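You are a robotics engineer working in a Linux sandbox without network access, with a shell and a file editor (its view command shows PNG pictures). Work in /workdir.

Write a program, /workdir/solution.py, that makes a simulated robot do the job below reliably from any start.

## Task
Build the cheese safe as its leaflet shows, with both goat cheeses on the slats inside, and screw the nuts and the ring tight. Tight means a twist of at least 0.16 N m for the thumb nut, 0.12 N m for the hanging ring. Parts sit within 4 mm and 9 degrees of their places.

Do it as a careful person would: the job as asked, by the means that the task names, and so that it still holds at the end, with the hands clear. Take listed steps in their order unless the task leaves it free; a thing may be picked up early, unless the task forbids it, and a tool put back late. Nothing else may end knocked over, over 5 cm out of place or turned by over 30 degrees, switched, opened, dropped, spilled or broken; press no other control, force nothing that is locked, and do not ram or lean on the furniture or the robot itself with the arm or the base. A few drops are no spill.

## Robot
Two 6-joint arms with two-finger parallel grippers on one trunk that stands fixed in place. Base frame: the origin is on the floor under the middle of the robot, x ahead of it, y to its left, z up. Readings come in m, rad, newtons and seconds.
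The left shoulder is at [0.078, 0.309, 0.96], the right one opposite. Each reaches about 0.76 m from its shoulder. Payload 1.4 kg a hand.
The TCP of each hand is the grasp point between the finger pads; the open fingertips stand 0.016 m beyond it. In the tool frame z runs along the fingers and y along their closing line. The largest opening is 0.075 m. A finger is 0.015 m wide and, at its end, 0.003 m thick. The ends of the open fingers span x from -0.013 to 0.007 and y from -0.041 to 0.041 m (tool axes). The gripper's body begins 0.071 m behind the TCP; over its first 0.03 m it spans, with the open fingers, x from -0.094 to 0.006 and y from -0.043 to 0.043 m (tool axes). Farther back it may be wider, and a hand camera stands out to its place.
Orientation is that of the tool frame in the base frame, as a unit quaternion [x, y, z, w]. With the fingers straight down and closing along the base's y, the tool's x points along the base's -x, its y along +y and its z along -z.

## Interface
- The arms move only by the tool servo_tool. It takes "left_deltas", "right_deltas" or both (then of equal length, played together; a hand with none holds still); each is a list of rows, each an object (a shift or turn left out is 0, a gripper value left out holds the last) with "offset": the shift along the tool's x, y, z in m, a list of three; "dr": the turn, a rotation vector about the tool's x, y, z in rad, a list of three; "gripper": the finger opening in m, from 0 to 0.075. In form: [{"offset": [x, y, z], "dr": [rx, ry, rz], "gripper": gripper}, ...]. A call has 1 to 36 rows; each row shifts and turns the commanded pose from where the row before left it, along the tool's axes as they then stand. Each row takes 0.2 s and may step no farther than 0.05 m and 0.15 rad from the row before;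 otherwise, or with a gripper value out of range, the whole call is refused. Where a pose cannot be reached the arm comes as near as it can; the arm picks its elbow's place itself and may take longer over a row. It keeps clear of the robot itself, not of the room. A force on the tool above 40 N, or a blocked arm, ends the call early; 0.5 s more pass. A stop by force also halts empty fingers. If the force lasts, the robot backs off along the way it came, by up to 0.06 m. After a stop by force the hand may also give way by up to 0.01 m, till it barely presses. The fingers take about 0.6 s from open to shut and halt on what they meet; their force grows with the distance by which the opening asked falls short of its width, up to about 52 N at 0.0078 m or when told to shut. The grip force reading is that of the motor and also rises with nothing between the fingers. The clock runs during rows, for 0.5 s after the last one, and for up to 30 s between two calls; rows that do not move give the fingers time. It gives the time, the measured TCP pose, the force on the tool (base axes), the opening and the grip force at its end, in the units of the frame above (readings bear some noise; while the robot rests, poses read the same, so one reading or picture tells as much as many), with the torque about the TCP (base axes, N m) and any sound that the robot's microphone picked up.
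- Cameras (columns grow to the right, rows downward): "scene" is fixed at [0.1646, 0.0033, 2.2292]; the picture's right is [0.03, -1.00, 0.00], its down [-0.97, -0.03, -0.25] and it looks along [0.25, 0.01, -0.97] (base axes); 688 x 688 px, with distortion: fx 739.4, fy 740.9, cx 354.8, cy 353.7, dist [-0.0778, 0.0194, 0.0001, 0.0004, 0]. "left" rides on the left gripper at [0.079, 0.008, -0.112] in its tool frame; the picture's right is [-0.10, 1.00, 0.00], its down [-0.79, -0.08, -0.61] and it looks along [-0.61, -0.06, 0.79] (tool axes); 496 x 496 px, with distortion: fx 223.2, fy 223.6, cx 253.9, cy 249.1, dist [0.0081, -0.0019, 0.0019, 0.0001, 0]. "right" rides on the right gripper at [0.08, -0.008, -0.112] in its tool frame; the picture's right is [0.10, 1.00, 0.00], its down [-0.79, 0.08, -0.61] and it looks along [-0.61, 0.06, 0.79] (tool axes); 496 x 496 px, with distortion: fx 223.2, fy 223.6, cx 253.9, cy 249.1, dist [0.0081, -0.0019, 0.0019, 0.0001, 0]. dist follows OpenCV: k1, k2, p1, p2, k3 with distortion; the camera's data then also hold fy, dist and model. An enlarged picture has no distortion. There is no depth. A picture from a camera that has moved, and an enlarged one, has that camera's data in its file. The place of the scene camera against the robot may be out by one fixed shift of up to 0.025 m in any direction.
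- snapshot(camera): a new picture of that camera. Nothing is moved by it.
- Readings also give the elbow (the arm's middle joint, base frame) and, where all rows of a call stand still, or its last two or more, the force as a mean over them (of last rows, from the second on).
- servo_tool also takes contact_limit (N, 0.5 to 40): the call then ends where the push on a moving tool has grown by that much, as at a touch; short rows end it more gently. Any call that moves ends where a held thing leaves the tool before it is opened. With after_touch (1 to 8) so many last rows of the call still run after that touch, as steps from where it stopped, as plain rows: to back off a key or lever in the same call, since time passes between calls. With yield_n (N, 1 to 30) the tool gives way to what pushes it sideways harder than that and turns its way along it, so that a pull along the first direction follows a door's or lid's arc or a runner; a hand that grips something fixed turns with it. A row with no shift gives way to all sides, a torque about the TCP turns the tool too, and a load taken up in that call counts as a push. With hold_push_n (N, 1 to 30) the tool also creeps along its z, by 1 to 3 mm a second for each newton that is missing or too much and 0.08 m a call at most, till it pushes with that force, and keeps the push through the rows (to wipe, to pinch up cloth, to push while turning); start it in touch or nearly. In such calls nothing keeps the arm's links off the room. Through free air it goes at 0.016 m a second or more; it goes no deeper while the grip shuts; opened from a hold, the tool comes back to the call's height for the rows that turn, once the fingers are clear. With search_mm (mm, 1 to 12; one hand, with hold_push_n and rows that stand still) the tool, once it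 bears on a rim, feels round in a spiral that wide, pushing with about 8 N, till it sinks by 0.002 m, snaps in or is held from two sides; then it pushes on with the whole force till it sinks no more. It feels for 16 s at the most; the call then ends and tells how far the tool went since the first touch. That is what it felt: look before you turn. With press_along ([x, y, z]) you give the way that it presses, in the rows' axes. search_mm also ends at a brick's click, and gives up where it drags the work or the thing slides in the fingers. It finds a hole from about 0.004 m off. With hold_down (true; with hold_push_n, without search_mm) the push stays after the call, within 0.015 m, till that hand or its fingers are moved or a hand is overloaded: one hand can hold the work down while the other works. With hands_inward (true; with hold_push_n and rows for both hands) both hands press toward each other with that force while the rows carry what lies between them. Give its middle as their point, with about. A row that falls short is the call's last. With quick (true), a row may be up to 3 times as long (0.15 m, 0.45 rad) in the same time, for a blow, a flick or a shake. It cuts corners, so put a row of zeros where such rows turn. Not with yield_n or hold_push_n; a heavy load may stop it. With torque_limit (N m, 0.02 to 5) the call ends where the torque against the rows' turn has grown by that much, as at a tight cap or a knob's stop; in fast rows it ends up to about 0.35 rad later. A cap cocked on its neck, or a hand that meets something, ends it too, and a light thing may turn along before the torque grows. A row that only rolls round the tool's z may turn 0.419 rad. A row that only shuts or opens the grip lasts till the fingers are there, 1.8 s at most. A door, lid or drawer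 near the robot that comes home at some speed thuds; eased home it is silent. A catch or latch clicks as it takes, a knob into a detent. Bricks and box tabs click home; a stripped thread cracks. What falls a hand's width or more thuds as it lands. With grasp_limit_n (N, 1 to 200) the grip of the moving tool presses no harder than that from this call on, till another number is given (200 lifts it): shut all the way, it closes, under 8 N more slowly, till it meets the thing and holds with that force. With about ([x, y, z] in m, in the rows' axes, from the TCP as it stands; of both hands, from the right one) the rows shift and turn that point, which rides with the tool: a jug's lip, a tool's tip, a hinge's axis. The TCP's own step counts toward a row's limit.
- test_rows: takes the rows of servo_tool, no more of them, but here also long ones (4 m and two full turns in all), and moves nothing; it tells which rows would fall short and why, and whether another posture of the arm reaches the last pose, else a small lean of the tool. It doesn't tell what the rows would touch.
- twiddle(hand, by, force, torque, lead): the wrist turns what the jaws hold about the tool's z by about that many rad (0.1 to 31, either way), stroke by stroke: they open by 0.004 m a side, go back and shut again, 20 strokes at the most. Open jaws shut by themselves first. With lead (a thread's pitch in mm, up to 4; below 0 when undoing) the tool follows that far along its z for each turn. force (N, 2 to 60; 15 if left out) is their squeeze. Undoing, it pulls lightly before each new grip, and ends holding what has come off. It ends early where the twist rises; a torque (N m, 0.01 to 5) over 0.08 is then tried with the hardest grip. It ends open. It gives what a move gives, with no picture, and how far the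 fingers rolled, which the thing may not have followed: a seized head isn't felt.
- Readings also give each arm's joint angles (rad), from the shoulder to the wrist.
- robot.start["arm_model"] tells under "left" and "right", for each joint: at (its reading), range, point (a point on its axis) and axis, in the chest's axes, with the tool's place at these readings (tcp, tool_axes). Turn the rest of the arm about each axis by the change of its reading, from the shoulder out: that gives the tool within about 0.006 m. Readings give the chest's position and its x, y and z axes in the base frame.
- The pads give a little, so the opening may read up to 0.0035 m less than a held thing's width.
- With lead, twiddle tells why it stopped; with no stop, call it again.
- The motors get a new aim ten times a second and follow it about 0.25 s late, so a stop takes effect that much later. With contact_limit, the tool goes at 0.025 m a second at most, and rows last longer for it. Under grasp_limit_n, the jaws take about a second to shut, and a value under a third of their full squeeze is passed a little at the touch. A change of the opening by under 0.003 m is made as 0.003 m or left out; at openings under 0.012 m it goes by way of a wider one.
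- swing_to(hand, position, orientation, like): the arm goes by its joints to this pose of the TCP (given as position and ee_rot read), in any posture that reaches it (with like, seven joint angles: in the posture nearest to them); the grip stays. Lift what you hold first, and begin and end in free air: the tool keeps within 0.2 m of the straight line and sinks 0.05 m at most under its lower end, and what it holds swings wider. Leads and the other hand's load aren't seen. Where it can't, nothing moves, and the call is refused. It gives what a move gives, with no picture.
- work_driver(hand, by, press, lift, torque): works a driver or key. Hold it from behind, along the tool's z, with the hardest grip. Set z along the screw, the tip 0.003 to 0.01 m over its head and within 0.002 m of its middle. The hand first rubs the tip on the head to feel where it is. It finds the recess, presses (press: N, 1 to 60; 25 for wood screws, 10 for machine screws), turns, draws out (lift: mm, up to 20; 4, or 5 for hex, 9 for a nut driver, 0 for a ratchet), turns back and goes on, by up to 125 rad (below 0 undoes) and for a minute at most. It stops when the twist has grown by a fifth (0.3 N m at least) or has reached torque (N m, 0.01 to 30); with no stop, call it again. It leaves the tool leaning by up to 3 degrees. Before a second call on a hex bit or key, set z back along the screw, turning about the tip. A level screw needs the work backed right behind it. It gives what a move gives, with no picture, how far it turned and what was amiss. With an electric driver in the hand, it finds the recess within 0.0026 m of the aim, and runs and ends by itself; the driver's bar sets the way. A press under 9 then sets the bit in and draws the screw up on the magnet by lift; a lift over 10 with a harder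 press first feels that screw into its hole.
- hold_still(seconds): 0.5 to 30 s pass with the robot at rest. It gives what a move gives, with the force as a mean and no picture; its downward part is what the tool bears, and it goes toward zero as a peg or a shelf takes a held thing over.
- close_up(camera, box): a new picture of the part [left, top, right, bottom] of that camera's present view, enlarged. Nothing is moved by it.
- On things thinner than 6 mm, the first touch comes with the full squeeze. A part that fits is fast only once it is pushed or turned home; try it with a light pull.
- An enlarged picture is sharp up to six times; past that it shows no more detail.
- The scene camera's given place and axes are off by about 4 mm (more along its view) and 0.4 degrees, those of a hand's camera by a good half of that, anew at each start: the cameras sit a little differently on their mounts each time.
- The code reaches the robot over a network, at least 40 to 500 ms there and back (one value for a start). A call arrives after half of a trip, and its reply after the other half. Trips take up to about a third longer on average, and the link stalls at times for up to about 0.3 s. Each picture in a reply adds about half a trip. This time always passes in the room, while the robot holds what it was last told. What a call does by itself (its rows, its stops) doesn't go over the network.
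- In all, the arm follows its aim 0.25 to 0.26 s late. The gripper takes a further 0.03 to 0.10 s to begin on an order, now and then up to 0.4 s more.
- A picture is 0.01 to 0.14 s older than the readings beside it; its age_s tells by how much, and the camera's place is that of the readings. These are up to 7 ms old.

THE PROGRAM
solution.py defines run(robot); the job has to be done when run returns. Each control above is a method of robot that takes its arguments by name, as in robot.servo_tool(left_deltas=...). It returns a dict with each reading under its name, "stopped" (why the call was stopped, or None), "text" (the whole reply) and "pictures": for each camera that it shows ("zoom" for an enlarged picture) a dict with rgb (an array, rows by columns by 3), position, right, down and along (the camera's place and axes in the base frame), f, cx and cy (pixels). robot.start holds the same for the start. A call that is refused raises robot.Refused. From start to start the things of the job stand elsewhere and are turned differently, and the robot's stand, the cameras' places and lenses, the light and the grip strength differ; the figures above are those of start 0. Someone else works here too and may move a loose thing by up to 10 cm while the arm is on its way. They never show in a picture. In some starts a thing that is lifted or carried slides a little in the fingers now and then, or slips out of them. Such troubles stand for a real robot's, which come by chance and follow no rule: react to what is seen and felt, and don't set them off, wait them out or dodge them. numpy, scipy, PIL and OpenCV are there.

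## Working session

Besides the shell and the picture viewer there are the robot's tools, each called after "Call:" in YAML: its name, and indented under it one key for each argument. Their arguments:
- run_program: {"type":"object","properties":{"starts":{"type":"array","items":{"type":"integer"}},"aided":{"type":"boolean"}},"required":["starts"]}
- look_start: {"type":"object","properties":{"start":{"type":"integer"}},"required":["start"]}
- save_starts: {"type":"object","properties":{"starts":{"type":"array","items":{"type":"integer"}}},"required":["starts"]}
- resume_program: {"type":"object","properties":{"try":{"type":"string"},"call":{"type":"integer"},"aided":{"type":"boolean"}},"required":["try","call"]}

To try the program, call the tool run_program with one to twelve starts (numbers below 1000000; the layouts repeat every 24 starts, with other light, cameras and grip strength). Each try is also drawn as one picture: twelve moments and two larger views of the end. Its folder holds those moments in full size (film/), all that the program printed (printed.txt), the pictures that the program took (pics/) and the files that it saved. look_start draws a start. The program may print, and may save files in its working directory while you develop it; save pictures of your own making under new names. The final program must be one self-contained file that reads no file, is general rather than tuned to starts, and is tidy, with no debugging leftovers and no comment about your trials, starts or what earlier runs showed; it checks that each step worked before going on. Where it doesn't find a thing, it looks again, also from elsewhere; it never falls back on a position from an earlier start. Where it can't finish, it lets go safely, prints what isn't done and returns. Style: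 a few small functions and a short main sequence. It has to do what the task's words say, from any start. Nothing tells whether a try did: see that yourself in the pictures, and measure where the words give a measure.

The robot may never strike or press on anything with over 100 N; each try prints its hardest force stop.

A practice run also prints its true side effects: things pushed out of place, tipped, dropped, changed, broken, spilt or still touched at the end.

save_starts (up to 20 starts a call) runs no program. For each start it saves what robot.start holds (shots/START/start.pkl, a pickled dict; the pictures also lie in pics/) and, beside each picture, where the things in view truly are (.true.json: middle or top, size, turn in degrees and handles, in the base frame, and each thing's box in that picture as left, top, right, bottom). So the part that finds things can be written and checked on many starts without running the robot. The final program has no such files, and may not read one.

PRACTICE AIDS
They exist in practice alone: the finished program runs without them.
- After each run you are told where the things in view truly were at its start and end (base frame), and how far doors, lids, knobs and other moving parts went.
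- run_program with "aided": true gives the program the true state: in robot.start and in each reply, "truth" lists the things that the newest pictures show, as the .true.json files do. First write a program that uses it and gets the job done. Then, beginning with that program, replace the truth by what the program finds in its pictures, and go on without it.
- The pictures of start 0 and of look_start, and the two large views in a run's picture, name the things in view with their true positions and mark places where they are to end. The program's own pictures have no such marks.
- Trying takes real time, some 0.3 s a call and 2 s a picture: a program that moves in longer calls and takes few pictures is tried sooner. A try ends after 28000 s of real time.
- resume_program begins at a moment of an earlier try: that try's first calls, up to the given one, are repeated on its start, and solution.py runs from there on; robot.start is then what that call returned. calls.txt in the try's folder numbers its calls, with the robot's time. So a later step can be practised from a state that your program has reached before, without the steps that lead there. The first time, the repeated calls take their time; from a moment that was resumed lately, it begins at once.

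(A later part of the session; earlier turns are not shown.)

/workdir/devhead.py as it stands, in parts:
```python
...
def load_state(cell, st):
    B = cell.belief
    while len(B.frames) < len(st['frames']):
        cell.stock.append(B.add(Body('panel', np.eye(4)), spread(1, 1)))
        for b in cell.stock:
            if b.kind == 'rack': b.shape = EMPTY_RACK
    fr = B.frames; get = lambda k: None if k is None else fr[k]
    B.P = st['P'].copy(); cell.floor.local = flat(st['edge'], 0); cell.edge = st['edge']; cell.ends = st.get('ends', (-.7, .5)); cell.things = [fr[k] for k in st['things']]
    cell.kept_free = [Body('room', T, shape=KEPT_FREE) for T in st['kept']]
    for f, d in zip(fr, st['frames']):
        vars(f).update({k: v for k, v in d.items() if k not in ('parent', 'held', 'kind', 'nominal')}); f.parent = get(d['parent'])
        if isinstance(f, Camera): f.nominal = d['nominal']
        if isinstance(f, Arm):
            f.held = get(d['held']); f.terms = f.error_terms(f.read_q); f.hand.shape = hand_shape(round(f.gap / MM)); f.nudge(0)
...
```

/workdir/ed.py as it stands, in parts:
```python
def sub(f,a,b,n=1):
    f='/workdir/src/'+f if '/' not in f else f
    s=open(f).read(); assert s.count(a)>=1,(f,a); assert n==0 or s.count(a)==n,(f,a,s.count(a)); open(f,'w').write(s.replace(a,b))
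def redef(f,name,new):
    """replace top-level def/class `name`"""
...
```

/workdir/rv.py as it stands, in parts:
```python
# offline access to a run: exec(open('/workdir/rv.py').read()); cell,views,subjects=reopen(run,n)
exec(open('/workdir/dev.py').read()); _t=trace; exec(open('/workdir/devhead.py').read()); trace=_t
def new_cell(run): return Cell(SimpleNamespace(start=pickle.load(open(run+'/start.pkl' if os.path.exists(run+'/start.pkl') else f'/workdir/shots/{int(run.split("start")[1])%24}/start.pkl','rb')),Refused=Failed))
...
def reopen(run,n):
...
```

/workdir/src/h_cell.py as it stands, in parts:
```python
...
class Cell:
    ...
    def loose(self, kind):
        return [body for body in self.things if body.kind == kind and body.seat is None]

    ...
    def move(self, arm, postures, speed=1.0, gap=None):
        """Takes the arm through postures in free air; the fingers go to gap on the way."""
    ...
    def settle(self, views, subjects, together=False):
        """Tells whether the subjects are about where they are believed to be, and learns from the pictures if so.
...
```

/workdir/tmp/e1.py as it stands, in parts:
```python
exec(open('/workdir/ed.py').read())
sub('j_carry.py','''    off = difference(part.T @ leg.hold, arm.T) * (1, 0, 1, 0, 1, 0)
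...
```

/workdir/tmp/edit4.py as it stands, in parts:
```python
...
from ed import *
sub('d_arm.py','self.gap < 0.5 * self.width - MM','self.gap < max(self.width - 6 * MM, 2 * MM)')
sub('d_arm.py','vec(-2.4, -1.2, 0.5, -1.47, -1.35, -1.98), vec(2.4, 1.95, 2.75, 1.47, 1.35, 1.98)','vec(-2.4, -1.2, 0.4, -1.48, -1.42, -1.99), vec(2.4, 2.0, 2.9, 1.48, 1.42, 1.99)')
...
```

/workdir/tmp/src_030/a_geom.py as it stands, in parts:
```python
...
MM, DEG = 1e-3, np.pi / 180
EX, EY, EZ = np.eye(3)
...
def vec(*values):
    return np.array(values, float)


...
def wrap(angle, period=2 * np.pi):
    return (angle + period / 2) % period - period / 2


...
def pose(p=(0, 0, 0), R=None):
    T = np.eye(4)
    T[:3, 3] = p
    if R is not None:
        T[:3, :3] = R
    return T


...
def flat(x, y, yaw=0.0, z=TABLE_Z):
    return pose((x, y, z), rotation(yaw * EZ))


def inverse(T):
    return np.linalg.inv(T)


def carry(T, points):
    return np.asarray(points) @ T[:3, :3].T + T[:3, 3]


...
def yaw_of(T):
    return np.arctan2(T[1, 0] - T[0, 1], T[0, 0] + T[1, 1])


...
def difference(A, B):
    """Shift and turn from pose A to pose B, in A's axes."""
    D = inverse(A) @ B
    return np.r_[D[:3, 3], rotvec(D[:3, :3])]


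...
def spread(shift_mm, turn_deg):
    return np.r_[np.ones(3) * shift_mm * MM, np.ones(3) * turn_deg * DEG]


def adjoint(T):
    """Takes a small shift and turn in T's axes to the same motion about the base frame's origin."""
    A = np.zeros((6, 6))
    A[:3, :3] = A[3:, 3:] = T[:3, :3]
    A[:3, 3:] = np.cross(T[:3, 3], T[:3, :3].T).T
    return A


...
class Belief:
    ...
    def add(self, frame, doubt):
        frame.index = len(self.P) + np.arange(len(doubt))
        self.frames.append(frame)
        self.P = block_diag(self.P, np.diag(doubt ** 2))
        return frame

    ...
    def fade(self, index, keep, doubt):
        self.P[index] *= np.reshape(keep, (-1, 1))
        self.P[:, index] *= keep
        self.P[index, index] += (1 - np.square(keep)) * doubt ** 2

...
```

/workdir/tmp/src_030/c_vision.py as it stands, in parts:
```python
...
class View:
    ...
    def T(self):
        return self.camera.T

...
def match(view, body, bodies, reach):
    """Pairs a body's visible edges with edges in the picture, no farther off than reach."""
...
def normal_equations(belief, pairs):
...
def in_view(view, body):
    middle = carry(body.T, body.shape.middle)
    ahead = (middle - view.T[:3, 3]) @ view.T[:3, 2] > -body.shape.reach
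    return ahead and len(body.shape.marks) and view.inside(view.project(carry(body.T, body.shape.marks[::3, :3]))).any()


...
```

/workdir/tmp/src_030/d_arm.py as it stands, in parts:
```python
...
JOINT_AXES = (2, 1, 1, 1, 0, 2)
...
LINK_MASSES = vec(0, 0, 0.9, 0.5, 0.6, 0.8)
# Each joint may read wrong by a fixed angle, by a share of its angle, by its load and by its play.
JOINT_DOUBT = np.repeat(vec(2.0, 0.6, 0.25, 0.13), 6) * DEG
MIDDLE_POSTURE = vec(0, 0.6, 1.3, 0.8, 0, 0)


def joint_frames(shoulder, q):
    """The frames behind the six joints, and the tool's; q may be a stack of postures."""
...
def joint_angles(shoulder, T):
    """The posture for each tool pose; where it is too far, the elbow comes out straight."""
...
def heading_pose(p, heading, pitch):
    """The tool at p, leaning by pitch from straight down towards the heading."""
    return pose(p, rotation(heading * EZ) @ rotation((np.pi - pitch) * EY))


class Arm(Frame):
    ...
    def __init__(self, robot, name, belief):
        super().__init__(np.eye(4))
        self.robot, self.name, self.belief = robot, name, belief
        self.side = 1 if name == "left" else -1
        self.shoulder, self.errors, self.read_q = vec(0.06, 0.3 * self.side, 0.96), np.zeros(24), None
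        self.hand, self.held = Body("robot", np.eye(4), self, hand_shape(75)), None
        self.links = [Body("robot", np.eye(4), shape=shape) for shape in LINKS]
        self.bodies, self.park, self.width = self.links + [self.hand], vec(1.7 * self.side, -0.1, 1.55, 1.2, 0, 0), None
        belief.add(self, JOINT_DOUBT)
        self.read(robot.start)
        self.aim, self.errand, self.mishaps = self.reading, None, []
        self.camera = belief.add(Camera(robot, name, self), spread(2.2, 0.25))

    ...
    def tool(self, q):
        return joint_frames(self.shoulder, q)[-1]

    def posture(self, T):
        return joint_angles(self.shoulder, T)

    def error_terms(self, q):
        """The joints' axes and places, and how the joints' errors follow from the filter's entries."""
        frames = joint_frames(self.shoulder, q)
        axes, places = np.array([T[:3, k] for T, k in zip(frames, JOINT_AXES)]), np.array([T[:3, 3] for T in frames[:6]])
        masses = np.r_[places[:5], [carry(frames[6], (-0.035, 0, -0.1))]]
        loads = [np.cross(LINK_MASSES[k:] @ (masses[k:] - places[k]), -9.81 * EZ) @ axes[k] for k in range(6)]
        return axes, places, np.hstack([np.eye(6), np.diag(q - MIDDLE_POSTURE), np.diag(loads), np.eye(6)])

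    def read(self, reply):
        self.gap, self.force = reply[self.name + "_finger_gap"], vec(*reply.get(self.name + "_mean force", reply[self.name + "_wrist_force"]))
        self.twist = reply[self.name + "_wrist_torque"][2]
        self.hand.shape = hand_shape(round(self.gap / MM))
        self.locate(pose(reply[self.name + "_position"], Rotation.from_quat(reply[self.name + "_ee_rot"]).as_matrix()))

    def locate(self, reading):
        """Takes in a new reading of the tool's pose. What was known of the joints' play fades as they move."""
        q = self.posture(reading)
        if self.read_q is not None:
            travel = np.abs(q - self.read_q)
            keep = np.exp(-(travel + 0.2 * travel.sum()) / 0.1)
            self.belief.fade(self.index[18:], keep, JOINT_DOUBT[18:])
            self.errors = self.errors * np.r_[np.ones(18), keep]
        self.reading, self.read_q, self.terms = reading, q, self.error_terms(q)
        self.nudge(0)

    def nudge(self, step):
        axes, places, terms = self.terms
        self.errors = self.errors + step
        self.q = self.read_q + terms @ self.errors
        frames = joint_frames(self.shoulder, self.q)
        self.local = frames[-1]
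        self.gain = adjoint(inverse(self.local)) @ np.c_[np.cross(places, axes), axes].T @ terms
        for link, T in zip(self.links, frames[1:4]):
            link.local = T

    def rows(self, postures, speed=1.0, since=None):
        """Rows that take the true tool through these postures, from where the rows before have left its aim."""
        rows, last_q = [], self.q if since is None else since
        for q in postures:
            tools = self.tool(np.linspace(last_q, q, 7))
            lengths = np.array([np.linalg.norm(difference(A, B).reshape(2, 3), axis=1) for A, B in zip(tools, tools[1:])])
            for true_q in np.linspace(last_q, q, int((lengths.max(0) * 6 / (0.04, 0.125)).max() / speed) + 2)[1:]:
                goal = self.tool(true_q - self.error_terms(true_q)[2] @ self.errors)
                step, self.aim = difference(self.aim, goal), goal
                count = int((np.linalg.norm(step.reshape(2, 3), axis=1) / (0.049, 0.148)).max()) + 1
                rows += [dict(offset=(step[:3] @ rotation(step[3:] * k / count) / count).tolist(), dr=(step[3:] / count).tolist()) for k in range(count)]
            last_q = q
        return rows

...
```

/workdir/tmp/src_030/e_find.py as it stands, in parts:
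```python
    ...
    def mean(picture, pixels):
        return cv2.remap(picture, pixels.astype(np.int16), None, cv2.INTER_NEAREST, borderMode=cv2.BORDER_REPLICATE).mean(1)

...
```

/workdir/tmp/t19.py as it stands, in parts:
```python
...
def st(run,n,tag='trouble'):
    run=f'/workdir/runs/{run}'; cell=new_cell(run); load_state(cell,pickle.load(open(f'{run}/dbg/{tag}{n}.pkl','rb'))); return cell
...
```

```bash
cd /workdir; export OMP_NUM_THREADS=1 OPENBLAS_NUM_THREADS=1; cat > tmp/t40.py <<'E'
exec(open('/workdir/tmp/t19.py').read().split("if __name__")[0])
np.set_printoptions(precision=1,suppress=True)
def simil(cell,n):
    tr=json.load(open(f'/workdir/shots/{n%24}/pics/000_scene.true.json')); tr=tr['things'] if isinstance(tr,dict) else tr
    A,B=[],[]
    for t in tr:
        k=KIND.get(t['name']); c=vec(*t['centre'][:2])
        if k=='panel': continue
        bs=[b for b in cell.things if b.kind==k]
        if not bs: continue
        p=min((carry(b.T,b.shape.middle)[:2] for b in bs),key=lambda p:np.linalg.norm(p-c))
        if np.linalg.norm(p-c)<.035: A.append(c); B.append(p)
    A,B=np.array(A),np.array(B); a=A-(.45,0)
    M=np.r_[np.c_[np.ones(len(a)),0*a[:,0],-a[:,1],a[:,0]],np.c_[0*a[:,0],np.ones(len(a)),a[:,0],a[:,1]]]; d=np.r_[(B-A)[:,0],(B-A)[:,1]]
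    x=np.linalg.lstsq(M,d,rcond=None)[0]
    return 'n%d dx %.1f dy %.1f rot %.2f scale %.1f%% rms %.1f'%(len(a),x[0]*1e3,x[1]*1e3,x[2]/DEG,x[3]*100,np.std(d-M@x)*1e3)
def rackoff(cell,n):
    tr=json.load(open(f'/workdir/shots/{n%24}/pics/000_scene.true.json')); tr=tr['things'] if isinstance(tr,dict) else tr
    r=cell.loose('rack')[0]; return 'rack x %.0f y%%50 %.0f yaw %.2f'%(r.p[0]*1e3,wrap(r.p[1]*1e3+20,50),wrap(yaw_of(r.T),np.pi)/DEG)
if __name__=='__main__':
  for r in sys.argv[1:]:
    for run in sorted(glob.glob(f'/workdir/runs/{r}*')):
        n=int(run.split('start')[1]); steps_=sorted(int(os.path.basename(f)[4:-4]) for f in glob.glob(run+'/dbg/step*.pkl'))
        c0=st(os.path.basename(run),steps_[0],'step'); c1=st(os.path.basename(run),steps_[len(steps_)//2],'step'); c2=st(os.path.basename(run),steps_[-1],'step')
        print(n,simil(c0,n),'|',rackoff(c0,n),'|',rackoff(c1,n),'|',rackoff(c2,n))
E
python3 tmp/t40.py 030 032
```

```text
100 n12 dx -8.8 dy -4.0 rot 0.37 scale 0.3% rms 0.3 | rack x 614 y%50 -4 yaw 0.23 | rack x 612 y%50 -3 yaw 0.06 | rack x 611 y%50 -3 yaw 0.08
104 n12 dx 6.6 dy 5.5 rot 0.74 scale 0.3% rms 0.3 | rack x 631 y%50 7 yaw 0.64 | rack x 635 y%50 8 yaw 0.85 | rack x 635 y%50 8 yaw 0.85
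106 n12 dx -5.9 dy 4.2 rot 0.66 scale 0.2% rms 0.3 | rack x 619 y%50 5 yaw 0.49 | rack x 620 y%50 6 yaw 0.62 | rack x 620 y%50 7 yaw 0.69
107 n12 dx -1.9 dy -7.5 rot -1.10 scale 0.3% rms 0.2 | rack x 613 y%50 -11 yaw -1.19 | rack x 609 y%50 -13 yaw -1.45 | rack x 609 y%50 -14 yaw -1.51
109 n12 dx 0.3 dy 4.5 rot 0.48 scale 0.2% rms 0.3 | rack x 624 y%50 5 yaw 0.53 | rack x 623 y%50 4 yaw 0.62 | rack x 622 y%50 4 yaw 0.58
110 n12 dx -15.8 dy -4.1 rot -0.35 scale 0.2% rms 0.3 | rack x 602 y%50 -6 yaw -0.39 | rack x 604 y%50 -9 yaw -1.00 | rack x 604 y%50 -9 yaw -1.04
114 n12 dx -3.8 dy -1.6 rot -1.16 scale 0.3% rms 0.3 | rack x 608 y%50 -6 yaw -1.26 | rack x 600 y%50 -16 yaw -1.97 | rack x 599 y%50 -17 yaw -2.08
119 n12 dx -5.9 dy 0.3 rot -0.19 scale 0.2% rms 0.4 | rack x 463 y%50 -1 yaw -0.31 | rack x 464 y%50 -1 yaw -0.23 | rack x 464 y%50 -1 yaw -0.23
128 n12 dx 9.5 dy 4.5 rot 0.63 scale 0.3% rms 0.3 | rack x 633 y%50 6 yaw 0.69 | rack x 636 y%50 8 yaw 0.97 | rack x 636 y%50 8 yaw 0.95
129 n12 dx -2.0 dy 8.9 rot 1.06 scale 0.3% rms 0.2 | rack x 625 y%50 11 yaw 1.01 | rack x 629 y%50 16 yaw 1.57 | rack x 630 y%50 17 yaw 1.70
130 n12 dx -8.5 dy 8.3 rot 0.82 scale 0.3% rms 0.3 | rack x 617 y%50 10 yaw 0.61 | rack x 620 y%50 9 yaw 0.83 | rack x 620 y%50 9 yaw 0.80
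133 n12 dx -2.1 dy 0.2 rot 0.14 scale 0.3% rms 0.3 | rack x 619 y%50 -0 yaw 0.02 | rack x 622 y%50 2 yaw 0.32 | rack x 621 y%50 2 yaw 0.33
139 n12 dx -5.3 dy 1.3 rot 0.12 scale 0.3% rms 0.3 | rack x 666 y%50 1 yaw 0.03 | rack x 667 y%50 -2 yaw -0.30 | rack x 667 y%50 -3 yaw -0.38
140 n12 dx -4.5 dy 10.5 rot 1.62 scale 0.2% rms 0.4 | rack x 628 y%50 15 yaw 1.70 | rack x 631 y%50 16 yaw 1.91 | rack x 631 y%50 17 yaw 1.97
142 n12 dx -0.7 dy -2.8 rot -0.82 scale 0.3% rms 0.2 | rack x 614 y%50 -7 yaw -0.95 | rack x 610 y%50 -8 yaw -1.00 | rack x 610 y%50 -8 yaw -1.02
143 n11 dx -4.1 dy -3.7 rot -0.41 scale 0.2% rms 0.3 | rack x 462 y%50 -5 yaw -0.44 | rack x 461 y%50 -5 yaw -0.50 | rack x 461 y%50 -5 yaw -0.49
```

```bash
cd /workdir; export OMP_NUM_THREADS=1 OPENBLAS_NUM_THREADS=1; cat > tmp/t41.py <<'E'
exec(open('/workdir/tmp/t19.py').read().split("if __name__")[0])
# camera pose measurements (in the true frame) for hand looks
r=sys.argv[1]; run=f'/workdir/runs/{r}'; n0=int(r.split('start')[1])
tr=json.load(open(f'/workdir/shots/{n0%24}/pics/000_scene.true.json')); tr=tr['things'] if isinstance(tr,dict) else tr
rack_true=np.mean([t['centre'][:2] for t in tr if 'panel' in t['name']],0)
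ns=sorted(int(os.path.basename(f)[3:-4]) for f in glob.glob(run+'/dbg/pre*.pkl')); out=[]; lastq={}
for n in ns:
    s,names,subs=pickle.load(open(f'{run}/dbg/pre{n}.pkl','rb'))
    use=[c for c in names if c!='scene']
    qs={c:s['frames'][0 if c=='left' else 2]['read_q'] for c in use}
    use=[c for c in use if c not in lastq or np.abs(lastq[c]-qs[c]).max()>.12]
    if not use: continue
    cell,views,subjects=reopen(r,n)
    if not cell.settle(views,subjects,together=len(subjects)>2): continue
    rack=cell.loose('rack')[0]
    G=flat(*rack_true,0,0)@inverse(flat(*rack.p[:2],wrap(yaw_of(rack.T),np.pi),0))
    bodies=cell.bodies()
    for v in views:
        c=v.camera.name
        if c not in use: continue
        lastq[c]=qs[c]; arm=v.camera.parent
        pairs=[p for b in cell.things if b.kind!='leaflet' and b.parent not in cell.arms and in_view(v,b) and (p:=match(v,b,bodies,1.5*MM))]
        if not pairs: continue
        H,b=normal_equations(cell.belief,pairs); ix=np.ix_(v.camera.index,v.camera.index)
        out.append(dict(n=n,arm=c,q=arm.read_q,cam=G@v.T,H=H[ix],b=b[v.camera.index],nominal=v.camera.nominal,held=arm.held and arm.held.kind,G=G,force=arm.force))
pickle.dump(out,open(f'/workdir/tmp/cal{n0}.pkl','wb')); print(r,len(out))
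E
(time python3 tmp/t41.py 032_start140 & python3 tmp/t41.py 030_start114; wait) 2>&1 | tail; 
```

```text
bash: line 325: 11596 Killed                     python3 tmp/t41.py 032_start140

real	1m41.138s
user	1m32.445s
sys	0m4.568s
030_start114 141
```

```bash
cd /workdir; export OMP_NUM_THREADS=1 OPENBLAS_NUM_THREADS=1; sed -i 's/^    cell,views,subjects=reopen(r,n)/    TRACE.clear(); import gc; gc.collect(); cell,views,subjects=reopen(r,n)/' tmp/t41.py; (python3 tmp/t41.py 032_start140; python3 tmp/t41.py 030_start110) & (python3 tmp/t41.py 032_start129; python3 tmp/t41.py 030_start107); wait
cat > tmp/t42.py <<'E'
exec(open('/workdir/dev.py').read())
np.set_printoptions(precision=2,suppress=True,linewidth=200)
class A(Arm):
    def __init__(s,side): s.shoulder=vec(.06,.3*side,.96)
def terms(arm,q,groups):
    axes,places,E=arm.error_terms(q); Jq=np.c_[np.cross(places,axes),axes].T
    fr=joint_frames(arm.shoulder,q); cols={}
    cols['off']=Jq@E[:,:6]*2*DEG; cols['scale']=Jq@E[:,6:12]*.6*DEG; cols['load']=Jq@E[:,12:18]*.25*DEG
    cols['base_t']=adjoint(pose(arm.shoulder))[:,:3]*5*MM; cols['base_r']=adjoint(pose(arm.shoulder))[:,3:5]*.5*DEG
    cols['len']=np.hstack([adjoint(fr[k])[:,[0,2]] for k in (0,1,2,3)])*2*MM
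    cols['side']=np.hstack([adjoint(fr[k])[:,[1]] for k in (0,3)])*2*MM
    cols['skew']=np.hstack([adjoint(fr[k])[:,[3+a for a in range(3) if a!=JOINT_AXES[k]]] for k in range(5)])*.3*DEG
    cols['quad']=Jq*((q-MIDDLE_POSTURE)**2)*.3*DEG
    cols['sin2']=np.hstack([Jq*np.sin(2*q),Jq*np.cos(2*q)])*.2*DEG
    cols['sin1']=np.hstack([Jq*np.sin(q),Jq*np.cos(q)])*.5*DEG
    return [cols[g] for g in groups],Jq
def solve(D,name,groups,play=.13,show=False):
    arm=A(1 if name=='left' else -1); D=[d for d in D if d['arm']==name]
    x=None
    for it in range(3):
        rows=[];rhs=[];logdet=0
        for d in D:
            q=d['q']
            e=np.zeros(6) if x is None else arm.error_terms(q)[2][:,:6]@(x[6:12]*2*DEG)
            cols,Jq=terms(arm,q+e,groups); C=joint_frames(arm.shoulder,q+e)[-1]@d['nominal']
            Ai=adjoint(inverse(C)); J=np.hstack([np.diag(spread(2.2,.25))]+[Ai@c for c in cols])
            res=difference(C,d['cam'])+Ai@Jq@e
            R=np.linalg.inv(d['H']+np.diag(1/spread(30,5)**2))+Ai@Jq@Jq.T@Ai.T*(play*DEG)**2+np.diag(spread(.3,.03)**2)
            L=np.linalg.cholesky(R); w=1
            if x is not None: w=1/np.sqrt(1+np.sum(np.linalg.solve(L,res-J@x)**2)/40)
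            rows.append(w*np.linalg.solve(L,J)); rhs.append(w*np.linalg.solve(L,res)); logdet+=2*np.log(np.diag(L)).sum()
        M=np.vstack(rows); y=np.concatenate(rhs); N=M.T@M+np.eye(M.shape[1]); x=np.linalg.solve(N,M.T@y)
    chi=np.sum((y-M@x)**2)+x@x
    if show:
        k=6; print('   mount',x[:6])
        for g,c in zip(groups,cols): print('  ',g,x[k:k+c.shape[1]],'+-',np.sqrt(np.diag(np.linalg.inv(N)))[k:k+c.shape[1]]); k+=c.shape[1]
    return chi+np.linalg.slogdet(N)[1],len(D)
if __name__=='__main__':
  base=['off','scale','load']
  sets=[(n,pickle.load(open(f'/workdir/tmp/cal{n}.pkl','rb'))) for n in (140,129,114,110,107)]
  for extra in ([],['base_t'],['base_r'],['base_t','base_r'],['len'],['side'],['skew'],['quad'],['sin1'],['sin2'],['base_t','base_r','len','side','skew','sin1','sin2']):
    print('%-22s'%'+'.join(extra)[:22],*['%5.0f'%solve(D,a,base+extra)[0] for n,D in sets for a in ('left','right')],flush=True)
  print([solve(D,a,base)[1] for n,D in sets for a in ('left','right')])
E
python3 tmp/t42.py
```

```text
032_start129 130
032_start140 142
030_start107 134
030_start110 142
                         821  1301   789  1048   471  2350   326  1877   420  1356
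base_t                   256   351   331   327   272   609   233   266   297   310
base_r                   819  1233   785  1042   423  2358   328  1866   368  1365
base_t+base_r            261   300   299   310   233   551   233   275   245   278
len                      733  1102   664   821   456  1995   294  1401   387  1062
side                     819  1244   785  1041   416  2318   330  1881   408  1310
skew                     825  1238   789  1049   432  2374   346  1830   413  1332
quad                     817  1303   776  1049   467  2327   333  1858   425  1346
sin1                     817  1299   783  1050   470  2316   335  1885   425  1343
sin2                     821  1294   778  1045   467  2255   335  1826   426  1340
base_t+base_r+len+side   291   355   321   351   264   592   284   324   292   329
[39, 103, 51, 79, 36, 105, 45, 97, 52, 82]
```

```bash
cd /workdir; export OMP_NUM_THREADS=1 OPENBLAS_NUM_THREADS=1; cat > tmp/t43.py <<'E'
exec(open('/workdir/tmp/t42.py').read().split("if __name__")[0].replace("[:,:3]*5*MM","[:,:3]*10*MM"))
sets=[(n,pickle.load(open(f'/workdir/tmp/cal{n}.pkl','rb'))) for n in (140,129,114,110,107)]
base=['off','scale','load','base_t']
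for n,D in sets[:4]:
    for a in ('left','right'): print(n,a); solve(D,a,base,show=True)
for extra in ([],['base_r'],['len'],['side'],['skew'],['quad'],['sin1'],['sin2']):
    print('%-22s'%'+'.join(extra)[:22],*['%5.0f'%solve(D,a,base+extra)[0] for n,D in sets for a in ('left','right')],flush=True)
E
python3 tmp/t43.py | cut -c1-110
```

```text
140 left
   mount [ 0.82 -1.42  1.52  0.07 -0.37 -0.28]
   off [ 0.09 -0.12 -0.32  2.    0.61  1.65] +- [0.03 0.21 0.17 0.08 0.02 0.12]
   scale [-0.46 -0.7   0.18  0.35 -0.77  0.01] +- [0.12 0.43 0.15 0.19 0.18 0.07]
   load [0.   0.36 0.18 1.37 0.6  0.21] +- [1.   0.18 0.25 0.52 0.92 0.98]
   base_t [1.33 0.24 0.03] +- [0.03 0.03 0.07]
140 right
   mount [ 0.82  0.22 -0.88  0.66 -0.17 -0.53]
   off [-0.09 -0.45  0.22 -1.15 -0.06 -0.97] +- [0.01 0.19 0.14 0.05 0.01 0.12]
   scale [ 0.23  0.21  0.18 -0.   -0.07 -0.07] +- [0.07 0.44 0.09 0.15 0.19 0.03]
   load [ 0.    0.26  0.07  0.73  0.25 -0.08] +- [1.   0.17 0.23 0.39 0.94 0.99]
   base_t [-0.74  0.29  0.21] +- [0.02 0.02 0.05]
129 left
   mount [ 0.39  0.07  0.52  0.28 -0.36 -0.34]
   off [-0.01 -0.29 -0.63  1.58 -0.67  0.32] +- [0.02 0.21 0.16 0.06 0.02 0.12]
   scale [-0.18 -1.16  0.17  0.09 -0.14  0.22] +- [0.09 0.48 0.14 0.17 0.19 0.07]
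   load [ 0.    0.58  0.51  1.29 -0.2   0.33] +- [1.   0.19 0.23 0.46 0.95 0.99]
   base_t [ 0.93 -0.07  0.08] +- [0.03 0.03 0.06]
129 right
   mount [ 0.21 -0.49 -1.45  0.73 -0.6  -0.45]
   off [-0.23 -0.72  0.1  -0.91 -0.42  0.41] +- [0.02 0.2  0.14 0.05 0.01 0.12]
   scale [ 0.28 -0.65  0.27  0.29 -0.11 -0.05] +- [0.08 0.42 0.12 0.15 0.18 0.04]
   load [ 0.    0.62 -0.33  1.47  0.01  0.07] +- [1.   0.17 0.23 0.41 0.93 0.99]
   base_t [-0.87  0.01  0.13] +- [0.02 0.02 0.06]
114 left
   mount [ 0.59  0.27 -1.07  2.05  1.09  0.86]
   off [ 0.19 -0.68  0.25 -0.75 -0.15  1.31] +- [0.03 0.24 0.22 0.09 0.03 0.12]
   scale [ 0.61 -0.03  0.14 -0.4   0.44 -0.11] +- [0.12 0.48 0.18 0.24 0.17 0.07]
   load [0.   0.5  0.18 0.22 0.53 0.16] +- [1.   0.2  0.32 0.59 0.9  0.99]
   base_t [-0.54 -0.29  0.19] +- [0.04 0.03 0.08]
114 right
   mount [1.39 0.24 0.2  1.48 0.77 0.54]
   off [ 0.08  0.02 -0.23  2.41  0.42  2.38] +- [0.01 0.2  0.13 0.05 0.01 0.12]
   scale [-0.49 -0.37 -0.1  -0.22 -0.63  0.06] +- [0.07 0.46 0.1  0.15 0.2  0.03]
   load [ 0.    0.19  0.14  1.38 -0.76  0.16] +- [1.   0.18 0.23 0.39 0.94 1.  ]
   base_t [ 1.67 -0.21  0.07] +- [0.02 0.02 0.05]
110 left
   mount [ 0.26  0.63  1.29 -0.22  1.    0.74]
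   off [-0.12 -0.48  0.4   0.02 -0.71  0.2 ] +- [0.02 0.24 0.16 0.07 0.02 0.12]
   scale [ 0.35  0.2  -0.07 -0.1  -0.24 -0.06] +- [0.11 0.49 0.15 0.18 0.17 0.05]
   load [0.   0.2  0.08 0.7  0.04 0.19] +- [1.   0.21 0.23 0.51 0.92 0.98]
   base_t [ 0.37 -0.11  0.01] +- [0.03 0.02 0.06]
110 right
   mount [ 0.25 -0.96  1.7   0.95  0.38  0.09]
   off [ 0.08 -0.16  0.    1.78 -0.04 -0.77] +- [0.01 0.21 0.16 0.05 0.01 0.12]
   scale [ 0.27  0.25  0.13  0.2  -0.37 -0.02] +- [0.08 0.47 0.1  0.15 0.2  0.04]
   load [0.   0.15 0.11 0.67 0.37 0.04] +- [1.   0.18 0.26 0.42 0.95 0.99]
   base_t [ 1.45 -0.03 -0.06] +- [0.02 0.02 0.05]
                         255   353   333   329   275   605   236   264   301   310
base_r                   260   303   300   312   236   546   236   273   248   278
len                      257   364   339   336   285   604   246   275   309   314
side                     259   357   337   333   279   609   239   268   305   314
skew                     268   372   339   346   277   610   252   281   315   327
quad                     258   364   330   342   284   610   249   275   310   321
sin1                     259   366   327   344   285   611   249   277   310   321
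sin2                     260   368   328   346   286   611   252   280   312   323
```

```bash
cd /workdir; export OMP_NUM_THREADS=1 OPENBLAS_NUM_THREADS=1; cat > tmp/t44.py <<'E'
exec(open('/workdir/tmp/t42.py').read().split("if __name__")[0].replace("[:,:3]*5*MM","[:,:3]*10*MM").replace("return chi+np.linalg.slogdet(N)[1],len(D)","return chi+np.linalg.slogdet(N)[1],x"))
sets=[(n,pickle.load(open(f'/workdir/tmp/cal{n}.pkl','rb'))) for n in (140,129,114,110,107)]
base=['off','scale','load','base_t']
X=[(A(s),s,solve(D,a,base)[1]) for n,D in sets for a,s in (('left',1),('right',-1))]
def err(arm,x,q):
    e=arm.error_terms(q)[2][:,:18]@(x[6:24]*JOINT_DOUBT[:18]); return arm.tool(q+e)[:3,3]+x[24:27]*10*MM-arm.tool(q)[:3,3]
print('rms off deg',np.sqrt(np.mean([x[6:12]**2 for _,_,x in X],0))*2,'scale',np.sqrt(np.mean([x[12:18]**2 for _,_,x in X],0))*.6,'load mean',np.mean([x[18:24] for _,_,x in X],0)*.25,np.std([x[18:24] for _,_,x in X],0)*.25,'base',np.sqrt(np.mean([x[24:27]**2 for _,_,x in X],0))*10)
for p in ((.3,.3,.9),(.4,.3,.85),(.4,.15,.85),(.4,.3,.78),(.3,.45,1.0),(.45,.3,.9)):
  for pitch in (0,20):
    E=np.array([err(arm,x,arm.posture(heading_pose(vec(*p)*(1,s,1),0,pitch*DEG))) for arm,s,x in X])*1e3
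    print(p,pitch,'mean',E.mean(0),'std',E.std(0))
for play in (.05,.08,.13,.2): print(play,*['%5.0f'%(solve(D,a,base,play)[0]) for n,D in sets for a in ('left','right')])
E
python3 tmp/t44.py
```

```text
rms off deg [0.23 0.83 0.59 2.86 0.89 2.25] scale [0.21 0.32 0.1  0.14 0.23 0.06] load mean [0.   0.09 0.04 0.26 0.02 0.03] [0.   0.04 0.05 0.11 0.09 0.03] base [10.35  1.75  1.26]
(0.3, 0.3, 0.9) 0 mean [-1.19  1.12  2.4 ] std [0.68 1.37 1.38]
(0.3, 0.3, 0.9) 20 mean [-1.95  1.12  0.53] std [0.85 1.37 2.69]
(0.4, 0.3, 0.85) 0 mean [-1.24  1.1   1.81] std [0.77 1.41 1.  ]
(0.4, 0.3, 0.85) 20 mean [-1.98  1.1   0.2 ] std [0.87 1.41 2.94]
(0.4, 0.15, 0.85) 0 mean [-0.49  0.72  1.4 ] std [0.79 5.35 0.92]
(0.4, 0.15, 0.85) 20 mean [-1.    0.69  0.04] std [0.92 6.11 2.84]
(0.4, 0.3, 0.78) 0 mean [-1.23  1.1   1.87] std [0.86 1.41 0.94]
(0.4, 0.3, 0.78) 20 mean [-1.82  1.1   0.35] std [0.92 1.41 2.92]
(0.3, 0.45, 1.0) 0 mean [-1.1   1.41  2.28] std [1.79 4.37 1.1 ]
(0.3, 0.45, 1.0) 20 mean [-1.58  1.42  0.65] std [2.26 5.55 2.66]
(0.45, 0.3, 0.9) 0 mean [-1.14  1.09  1.31] std [0.8  1.47 1.01]
(0.45, 0.3, 0.9) 20 mean [-1.99  1.09 -0.29] std [0.85 1.47 3.06]
0.05   440   758   673   632   498  1151   390   496   587   650
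0.08   342   532   492   467   381   866   309   365   433   457
0.13   255   353   333   329   275   605   236   264   301   310
0.2   196   246   233   241   205   428   184   202   217   225
```

```bash
cd /workdir; export OMP_NUM_THREADS=1 OPENBLAS_NUM_THREADS=1; grep -n "shoulder\|JOINT_DOUBT\|\.errors\|error_terms" src/*.py devhead.py | grep -v "^src/d_arm"; cp -r src tmp/src_032; cat > tmp/e.py <<'E'
exec(open('/workdir/ed.py').read())
sub('d_arm.py','''# Each joint may read wrong by a fixed angle, by a share of its angle, by its load and by its play.
JOINT_DOUBT = np.repeat(vec(2.0, 0.6, 0.25, 0.13), 6) * DEG
MIDDLE_POSTURE = vec(0, 0.6, 1.3, 0.8, 0, 0)
''','''# Each joint may read wrong by a fixed angle, by a share of its angle, by its load and by its play.
# All the same, the TCP's place is read about right where the tool points down before the shoulder.
ARM_DOUBT = np.r_[vec(0.6, 1.3, 1.1, 3, 1.4, 2.8) * DEG, np.repeat(vec(0.45, 0.25, 0.13), 6) * DEG, vec(2.5, 2.5, 2.5) * MM]
PLAY, MIDDLE_POSTURE, UPRIGHT_POSTURE = np.arange(18, 24), vec(0, 0.6, 1.3, 0.8, 0, 0), vec(0, 0.66, 1.28, 1.2, 0, 0)
''')
sub('d_arm.py','''        self.shoulder, self.errors, self.read_q = vec(0.06, 0.3 * self.side, 0.96), np.zeros(24), None
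''','''        self.mount, self.errors, self.read_q = vec(0.06, 0.3 * self.side, 0.96), np.zeros(len(ARM_DOUBT)), None
        axes, levers, terms = self.error_terms(UPRIGHT_POSTURE)
        self.shoulder_terms = np.c_[-np.cross(axes, levers).T @ terms[:, :PLAY[0]], np.zeros((3, 6)), np.eye(3)]
''')
sub('d_arm.py','belief.add(self, JOINT_DOUBT)','belief.add(self, ARM_DOUBT)')
redef('d_arm.py','Arm.error_terms','''
    def error_terms(self, q):
        """The joints' axes, their levers to the TCP, and how the joints' errors follow from the filter's entries."""
        frames = joint_frames(self.mount, q)
        axes, places = np.array([T[:3, k] for T, k in zip(frames, JOINT_AXES)]), np.array([T[:3, 3] for T in frames[:6]])
        masses = np.r_[places[:5], [carry(frames[6], (-0.035, 0, -0.1))]]
        loads = [np.cross(LINK_MASSES[k:] @ (masses[k:] - places[k]), -9.81 * EZ) @ axes[k] for k in range(6)]
        return axes, frames[6][:3, 3] - places, np.hstack([np.eye(6), np.diag(q - MIDDLE_POSTURE), np.diag(loads), np.eye(6, 9)])
''')
redef('d_arm.py','Arm.locate','''
    def locate(self, reading):
        """Takes in a new reading of the tool's pose. What was known of the joints' play fades as they move."""
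        q = joint_angles(self.mount, reading)
        if self.read_q is not None:
            travel = np.abs(q - self.read_q)
            keep = np.exp(-(travel + 0.2 * travel.sum()) / 0.1)
            self.belief.fade(self.index[PLAY], keep, ARM_DOUBT[PLAY])
            self.errors = self.errors.copy()
            self.errors[PLAY] *= keep
        self.reading, self.read_q, self.terms = reading, q, self.error_terms(q)
        self.nudge(0)
''')
redef('d_arm.py','Arm.nudge','''
    def nudge(self, step):
        axes, levers, terms = self.terms
        self.errors = self.errors + step
        self.q, self.shoulder = self.read_q + terms @ self.errors, self.mount + self.shoulder_terms @ self.errors
        frames = joint_frames(self.shoulder, self.q)
        self.local, back = frames[-1], frames[-1][:3, :3].T
        self.gain = np.r_[back @ (np.cross(axes, levers).T @ terms + self.shoulder_terms), back @ axes.T @ terms]
        for link, T in zip(self.links, frames[1:4]):
            link.local = T
''')
sub('d_arm.py','''goal = self.tool(true_q - self.error_terms(true_q)[2] @ self.errors)''','''goal = joint_frames(self.mount, true_q - self.error_terms(true_q)[2] @ self.errors)[-1]''')
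s=open('/workdir/devhead.py').read()
s=s.replace("""    B.P = st['P'].copy();""","""    if len(st['P']) != len(B.P):
        F = []
        for f, d in zip(fr, st['frames']):
            if isinstance(f, Arm):
                M = np.r_[np.eye(24), -f.shoulder_terms[:, :24]]; d['errors'] = M @ d['errors']; F.append(M)
            else: F.append(np.eye(6))
        F = block_diag(*F); st['P'] = F @ st['P'] @ F.T
    B.P = st['P'].copy();""")
open('/workdir/devhead.py','w').write(s)
E
python3 tmp/e.py; cat > tmp/t45.py <<'E'
exec(open('/workdir/tmp/t19.py').read().split("if __name__")[0])
cell=st('032_start140',185); a=cell.arms[0]
print(a.posture(heading_pose((.4,.3,.85),0,0)), a.shoulder, a.q)
T0=a.T.copy(); g=a.gain.copy()
for k in (1,3,4,10,15,20,25):
    d=np.zeros(27); d[k]=1e-4; a.nudge(d); print(k,np.abs(difference(T0,a.T)/1e-4-g[:,k]).max().round(4)); a.nudge(-d)
E
python3 tmp/t45.py
```

```text
src/b_shapes.py:258:# The plate that the arms stand on, their shoulders and the camera's pole.
src/f_ways.py:29:    frames = joint_frames(arm.shoulder, postures)
src/f_ways.py:48:    lifted = np.array([shifted(arm.tool(q), rise * EZ + back * unit((arm.shoulder - arm.tool(q)[:3, 3]) * (1, 1, 0)))
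src/f_ways.py:92:    frames, rays = joint_frames(arm.shoulder, posture), unit(RANDOM.uniform((0.18, -0.65, TABLE_Z), (0.7, 0.5, TABLE_Z), (20000, 3)) - camera.p)
src/j_carry.py:67:    asides, best = [unit(way * (1, 1, 0)) for way in (-tool[:3, 2], arm.shoulder - tool[:3, 3], EX)], (-np.inf, None)
src/m_fetch.py:37:    return min(np.linalg.norm((T[:3, 3] - arm.shoulder)[:2]) for arm in cell.arms)
devhead.py:39:            f.held = get(d['held']); f.terms = f.error_terms(f.read_q); f.hand.shape = hand_shape(round(f.gap / MM)); f.nudge(0)
[ 0.   0.5  1.7  0.9 -0.   0. ] [0.1 0.3 1. ] [0.1 1.3 0.5 0.8 0.6 0.8]
1 0.0283
3 0.0283
4 0.0478
10 0.0284
15 0.0222
20 0.0283
25 0.0
```

```bash
cd /workdir; export OMP_NUM_THREADS=1 OPENBLAS_NUM_THREADS=1; python3 - <<'E'
exec(open('/workdir/dev.py').read())
print(joint_angles(vec(.06,.3,.96),heading_pose((.4,.3,.85),0,0)))
E
awk '$1>=296 && $1<=360' runs/032_start143/log.txt | cut -c1-170 | grep -v "look s \|relocated" | head -120
```

```text
[ 0.      0.5226  1.6894  0.9296 -0.      0.    ]
297 t676 r1079 look l+s cheese 1.57 base 1.56
297 t676 r1079 lowered cheese 0 [ 2.3  2.8 11.9  0.8 -1.2  0.2] [ 1.1 -1.4  6.5]
298 t679 r1080 sent l3 F[ 3 -4  3] g54.7 
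300 t679 r1083 look l+s cheese 1.51 base 1.55
300 t679 r1083 line up [-3.2 -4.9 -6.7 -0.9  1.   0. ]
301 t681 r1084 sent l3 F[ 3 -4  3] g54.7 
303 t681 r1087 look l+s cheese 1.54 base 1.56
303 t681 r1087 line up [-3.2 -4.7 -6.8 -0.8  0.7 -0.1]
304 t683 r1088 sent l3 F[ 3 -4  4] g54.7 
306 t683 r1093 look l+s cheese 1.51 base 1.57
306 t683 r1093 line up [-3.1 -4.5 -6.8 -0.6  0.7 -0.1]
307 t686 r1094 sent l3 F[ 3 -4  4] g54.7 
308 t690 r1097 sent l16 F[-3  3  7] g55.0 
310 t690 r1101 look l+s cheese 1.50 base 1.57
310 t690 r1101 lowered cheese 0 [ 1.6  2.2 11.   0.8 -0.7 -0. ] [-2.6  3.2  6.6]
311 t692 r1103 sent l3 F[ 1 -2  3] g55.0 
313 t692 r1106 look l+s cheese 1.47 base 1.58
313 t692 r1106 line up [-2.6 -3.2 -6.2 -0.6  0.5 -0. ]
314 t694 r1108 sent l3 F[-1  1  4] g55.0 
316 t694 r1111 look l+s cheese 1.42 base 1.59
316 t694 r1111 line up [-2.5 -3.1 -6.1 -0.4  0.6 -0. ]
317 t697 r1113 sent l3 F[ 3 -3  5] g55.0 
319 t697 r1116 look l+s cheese 1.42 base 1.57
319 t697 r1116 line up [-2.6 -3.1 -6.1 -0.6  0.5  0. ]
320 t699 r1117 sent l3 F[ 2 -2  5] g55.0 
321 t703 r1120 sent l16 F[ 1 -1  7] g55.7 
323 t703 r1124 look l+s cheese 1.51 base 1.57
323 t703 r1124 lowered cheese 0 [ 0.4  2.1  9.2  0.7 -0.9  0.1] [ 1.4 -1.2  7.1]
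323 t703 r1124 trouble Failed('the cheese does not go in')
324 t705 r1126 sent l3 F[ 0  0 -1] g55.7 
326 t705 r1131 look l+s cheese 1.59
326 t705 r1133 look l+s cheese 1.59
326 t705 r1136 look l+s cheese 1.19
326 t705 r1139 look l+s cheese 1.05
326 t705 r1142 look l+s cheese 1.59
326 t705 r1144 look l+s cheese 1.12
326 t705 r1147 look l+s cheese 1.27
326 t705 r1148 look l+s cheese 1.15
326 t705 r1151 look l+s cheese 1.57
326 t705 r1154 look l+s cheese 0.94
326 t705 r1157 look l+s cheese 1.28
326 t705 r1161 look l+s cheese 1.09
326 t705 r1164 look l+s cheese 1.18
326 t705 r1166 look l+s cheese 0.98
326 t705 r1170 look l+s cheese 0.78
326 t705 r1172 look l+s cheese 0.91
326 t705 r1175 look l+s cheese 0.71
326 t705 r1177 look l+s cheese 0.88
326 t705 r1179 look l+s cheese 1.47
326 t705 r1180 look l+s cheese 0.86
326 t705 r1181 look l+s cheese 1.66
326 t705 r1183 look l+s cheese 1.00
326 t705 r1186 look l+s cheese 1.45
326 t705 r1187 look l+s cheese 0.87
326 t705 r1189 look l+s cheese 1.29
326 t705 r1192 look l+s cheese 0.93
327 t740 r1211 sent l24 F[-2  0  0] g55.7 
334 t740 r1238 gone cheese [ 414.1 -172.2  777.9]
345 t740 r1276 confirm cheese 0.39
345 t740 r1276 find cheese 0.26
346 t740 r1278 confirm cheese 0.34
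346 t740 r1278 find cheese 0.23
347 t759 r1279 sent l3 F[ 3  1 -2] g55.7 
349 t779 r1328 sent r32 F[-2 -1  0] g67.0 
351 t779 r1333 look r+s cheese 1.74
352 t782 r1334 sent l3 F[ 3  1 -2] g55.7 
353 t789 r1338 sent r32 F[ 0 -2  0] g67.0 
354 t790 r1339 sent l3 F[ 6  1 -1] g55.7 
354 t790 r1339 held leg cheese left 1.7 True 0
354 t790 r1339 trouble Failed('no free way for the left arm')
355 t791 r1340 sent l3 F[ 3  1 -2] g55.7 
357 t791 r1343 look l+s cheese 1.43
357 t791 r1343 look l+s cheese 1.37
357 t791 r1345 look l+s cheese 1.44
357 t791 r1345 look l+s cheese 0.80
357 t791 r1346 look l+s cheese 1.41
357 t791 r1346 look l+s cheese 1.14
357 t791 r1347 look l+s cheese 0.67
357 t791 r1347 look l+s cheese 0.88
357 t791 r1348 look l+s cheese 1.22
357 t791 r1348 look l+s cheese 0.67
357 t791 r1349 look l+s cheese 0.77
357 t791 r1349 look l+s cheese 0.84
357 t791 r1350 look l+s cheese 0.87
357 t791 r1350 look l+s cheese 0.75
357 t791 r1350 look l+s cheese 0.05
357 t791 r1350 look l+s cheese 0.74
357 t791 r1351 look l+s cheese 0.72
357 t791 r1351 look l+s cheese 0.76
357 t791 r1353 look l+s cheese 1.46
357 t791 r1354 look l+s cheese 1.08
357 t791 r1354 look l+s cheese 1.44
357 t791 r1354 look l+s cheese 1.23
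357 t791 r1356 look l+s cheese 1.47
357 t791 r1356 look l+s cheese 0.77
357 t791 r1357 look l+s cheese 1.48
357 t791 r1357 look l+s cheese 0.96
358 t800 r1361 sent l3 F[ 0  0 -2] g55.7 
```

```bash
cd /workdir; awk '$1>=565 && $1<=625' runs/032_start143/log.txt | cut -c1-170 | grep -v "look s \|relocated" | head -70; echo; awk '$1>=440 && $1<=500' runs/032_start142/log.txt | cut -c1-170 | grep -v "look s \|relocated" | head -70
```

```text
565 t1167 r1822 look r+l post 1.55 base 1.40
565 t1167 r1822 lowered post -0.001 [-0.7  0.5  1.6  0.4  0.4 -0. ] [-0.5  0.8  6.5]
566 t1169 r1823 sent r1 F[-1 -1  2] g37.2 
567 t1171 r1824 sent r4 F[ 0  0 -2] g37.2 
568 t1171 r1825 look r post 1.74 base 1.43
568 t1171 r1825 seated post [-0.8  0.5  0.3  0.   0.1  0.3]
568 t1171 r1825 step build ['panel']
568 t1171 r1825 leg panel right True 1.7 pitch 52 52
569 t1176 r1827 sent r17 F[-3  2  0] g21.1 
570 t1176 r1827 look r panel 1.69
570 t1176 r1828 look r panel 1.68
570 t1176 r1828 line up [ 1.6 -1.8  3.1 -0.3  0.4 -0.5]
571 t1178 r1829 sent r5 F[0 0 1] g21.1 
572 t1178 r1829 look r panel 1.53
572 t1178 r1830 look r panel 1.57
572 t1178 r1830 line up [-0.3 -1.2 -0.1  0.1  0.4 -0.3]
573 t1180 r1830 sent r2 F[0 0 1] g5.3 
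574 t1181 r1832 sent r6 F[ 0  0 -2] g5.3 
575 t1187 r1836 sent r24 F[-4  0 -1] g5.3 
576 t1192 r1838 sent l19 F[-1  3  0] g67.7 
578 t1192 r1841 look r+l panel 1.49 base -1.00
578 t1192 r1842 look r+l panel 1.51 base -1.00
578 t1192 r1842 line up [ 1.8 -0.   1.9 -0.5  0.   0. ]
579 t1195 r1844 sent r3 F[ 3 -1  0] g5.3 
581 t1195 r1846 look r+l panel 1.49 base -1.00
581 t1195 r1846 line up [ 1.7 -2.7  2.  -0.4  0.1 -0. ]
582 t1197 r1846 sent r3 F[-1  0 -1] g5.3 
584 t1197 r1848 look r+l panel 1.54 base -1.00
584 t1197 r1848 line up [ 1.6 -1.6  0.4 -0.2  0.2 -0.1]
585 t1199 r1849 sent r3 F[-4  0 -1] g5.3 
587 t1199 r1851 look r+l panel 1.52 base -1.00
587 t1199 r1851 line up [ 1.5 -0.4  0.1  0.   0.2 -0.1]
588 t1201 r1851 sent r3 F[-3  0 -1] g5.3 
589 t1205 r1854 sent r16 F[-1  0 -1] g5.3 
591 t1205 r1857 look r+l panel 1.52 base -1.00
591 t1205 r1857 lowered panel 0.094 [-0.7  0.2 -0.4  0.2 -0.   0.1] [-1.4  0.1 -0.9]
592 t1208 r1860 sent r8 F[0 0 1] g5.3 
594 t1208 r1862 look r+l panel 1.45 base 1.31
594 t1208 r1862 lowered panel 0.05 [-0.8  0.4  0.9  0.4  0.1  0.1] [-0.2  0.   0.9]
594 t1208 r1862 trouble Failed('the panel has turned too far between the fingers')
595 t1211 r1864 sent r6 F[ 1  0 -1] g5.3 
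597 t1211 r1867 look r+s panel 1.64
597 t1211 r1868 look r+s panel 1.65
597 t1211 r1869 look r+s panel 1.60
597 t1211 r1869 look r+s panel 1.09
597 t1211 r1871 look r+s panel 1.14
597 t1211 r1872 look r+s panel 0.82
597 t1211 r1873 look r+s panel 1.16
597 t1211 r1873 look r+s panel 0.80
597 t1211 r1874 look r+s panel 0.78
597 t1211 r1875 look r+s panel 0.78
597 t1211 r1876 look r+s panel 0.97
597 t1211 r1876 look r+s panel 0.84
597 t1211 r1877 look r+s panel 0.64
597 t1211 r1878 look r+s panel 0.83
597 t1211 r1879 look r+s panel 0.63
597 t1211 r1879 look r+s panel 0.73
597 t1211 r1880 look r+s panel 1.13
597 t1211 r1881 look r+s panel 0.87
597 t1211 r1882 look r+s panel 1.04
597 t1211 r1883 look r+s panel 1.03
597 t1211 r1885 look r+s panel 1.65
597 t1211 r1886 look r+s panel 1.00
597 t1211 r1888 look r+s panel 1.17
597 t1211 r1889 look r+s panel 0.90
597 t1211 r1890 look r+s panel 1.46
597 t1211 r1891 look r+s panel 0.96
598 t1238 r1903 sent l36 F[ 0 -2 -2] g67.7 
599 t1240 r1905 sent r7 F[-4  2 -1] g5.3 
604 t1240 r1914 shifted nut

440 t767 r975 sent l19 F[-2  1  0] g22.8 
442 t767 r979 look r+l panel 1.72 base 1.45
442 t767 r983 look r+l panel 1.72 base 1.45
442 t767 r983 line up [ 0.6  0.7 -0.3  0.3 -0.1  0.2]
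443 t772 r985 sent r4 F[0 0 1] g5.3 
445 t772 r988 look r+l panel 1.64 base 1.37
445 t772 r988 line up [ 2.  -0.7 -0.8  0.  -0.1  0.1]
446 t774 r989 sent r3 F[0 0 1] g5.3 
448 t774 r993 look r+l panel 1.59 base 1.37
448 t774 r993 line up [ 1.4 -0.7  0.1  0.  -0.2  0.1]
449 t777 r994 sent r3 F[0 0 1] g5.3 
451 t777 r998 look r+l panel 1.65 base 1.38
451 t777 r998 line up [ 1.6 -0.6  0.2  0.  -0.3  0.1]
452 t780 r999 sent r3 F[-1  1  0] g5.3 
453 t783 r1002 sent r16 F[-1  0  4] g5.3 
455 t783 r1005 look r+l panel 1.53 base 1.41
455 t783 r1008 look r+l panel 1.65 base 1.42
455 t783 r1008 shifted panel
455 t783 r1008 lowered panel 0.094 [-2.4  0.5  2.6  0.5  2.8  0.4] [-0.5 -0.3  4.2]
456 t788 r1012 sent r8 F[-7 -2 22] g5.3 
458 t788 r1015 look r+l panel 1.02 base 1.22
458 t788 r1016 look r+l panel 0.90 base 1.24
458 t788 r1018 look r+l panel 1.03 base 1.38
458 t788 r1018 shifted base
458 t788 r1022 look r+l panel 1.01
458 t788 r1024 look r+l panel 1.05
458 t788 r1027 look r+l panel 1.52
458 t788 r1030 look r+l panel 1.12
458 t788 r1034 look r+l panel 0.95
458 t788 r1036 look r+l panel 1.01
458 t788 r1038 look r+l panel 1.14
458 t788 r1040 look r+l panel 1.16
458 t788 r1044 look r+l panel 0.86
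458 t788 r1045 look r+l panel 0.88
458 t788 r1047 look r+l panel 1.05
458 t788 r1049 look r+l panel 1.05
458 t788 r1051 look r+l panel 0.88
458 t788 r1052 look r+l panel 0.96
458 t788 r1055 look r+l panel 1.07
458 t788 r1057 look r+l panel 0.67
458 t788 r1059 look r+l panel 0.81
458 t788 r1063 look r+l panel 0.90
458 t788 r1065 look r+l panel 0.98
458 t788 r1066 look r+l panel 1.08
458 t788 r1071 look r+l panel 1.03
458 t788 r1073 look r+l panel 1.05
458 t788 r1076 look r+l panel 1.01
458 t788 r1078 look r+l panel 1.00
458 t788 r1080 look r+l panel 1.09
458 t788 r1081 look r+l panel 1.01
458 t788 r1082 look r+l panel 1.54 base 1.45
458 t788 r1082 lowered panel 0.05 [-9.9 -0.2 29.6 -0.4 18.5 -0.4] [-6.7 -1.8 21.9]
459 t821 r1103 sent r8 F[1 0 5] g5.3 
461 t821 r1107 look r+l panel 1.08 base 1.47
461 t821 r1112 look r+l panel 1.65 base 1.52
461 t821 r1112 shifted panel
461 t821 r1112 line up [ 5.5 -1.8  0.7 -0.2 -5.7 -0.6]
462 t825 r1115 sent r4 F[1 0 4] g5.3 
464 t825 r1120 look r+l panel 1.20 base 1.52
464 t825 r1121 look r+l panel 1.63 base 1.55
464 t825 r1121 shifted panel
464 t825 r1121 line up [ 5.  -1.8 -2.4 -0.8 -3.4 -0.2]
465 t829 r1125 sent r3 F[0 0 5] g5.3 
467 t829 r1127 look r+l panel 1.26 base 1.57
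467 t829 r1129 look r+l panel 1.65 base 1.59
467 t829 r1129 shifted panel
467 t829 r1129 line up [ 4.7 -1.6 -3.4 -0.2 -2.6  0. ]
468 t832 r1131 sent r3 F[2 0 1] g5.3 
468 t832 r1131 trouble Failed('the panel has turned too far between the fingers')
469 t834 r1132 sent r4 F[ 1 -1 -2] g5.3 
```

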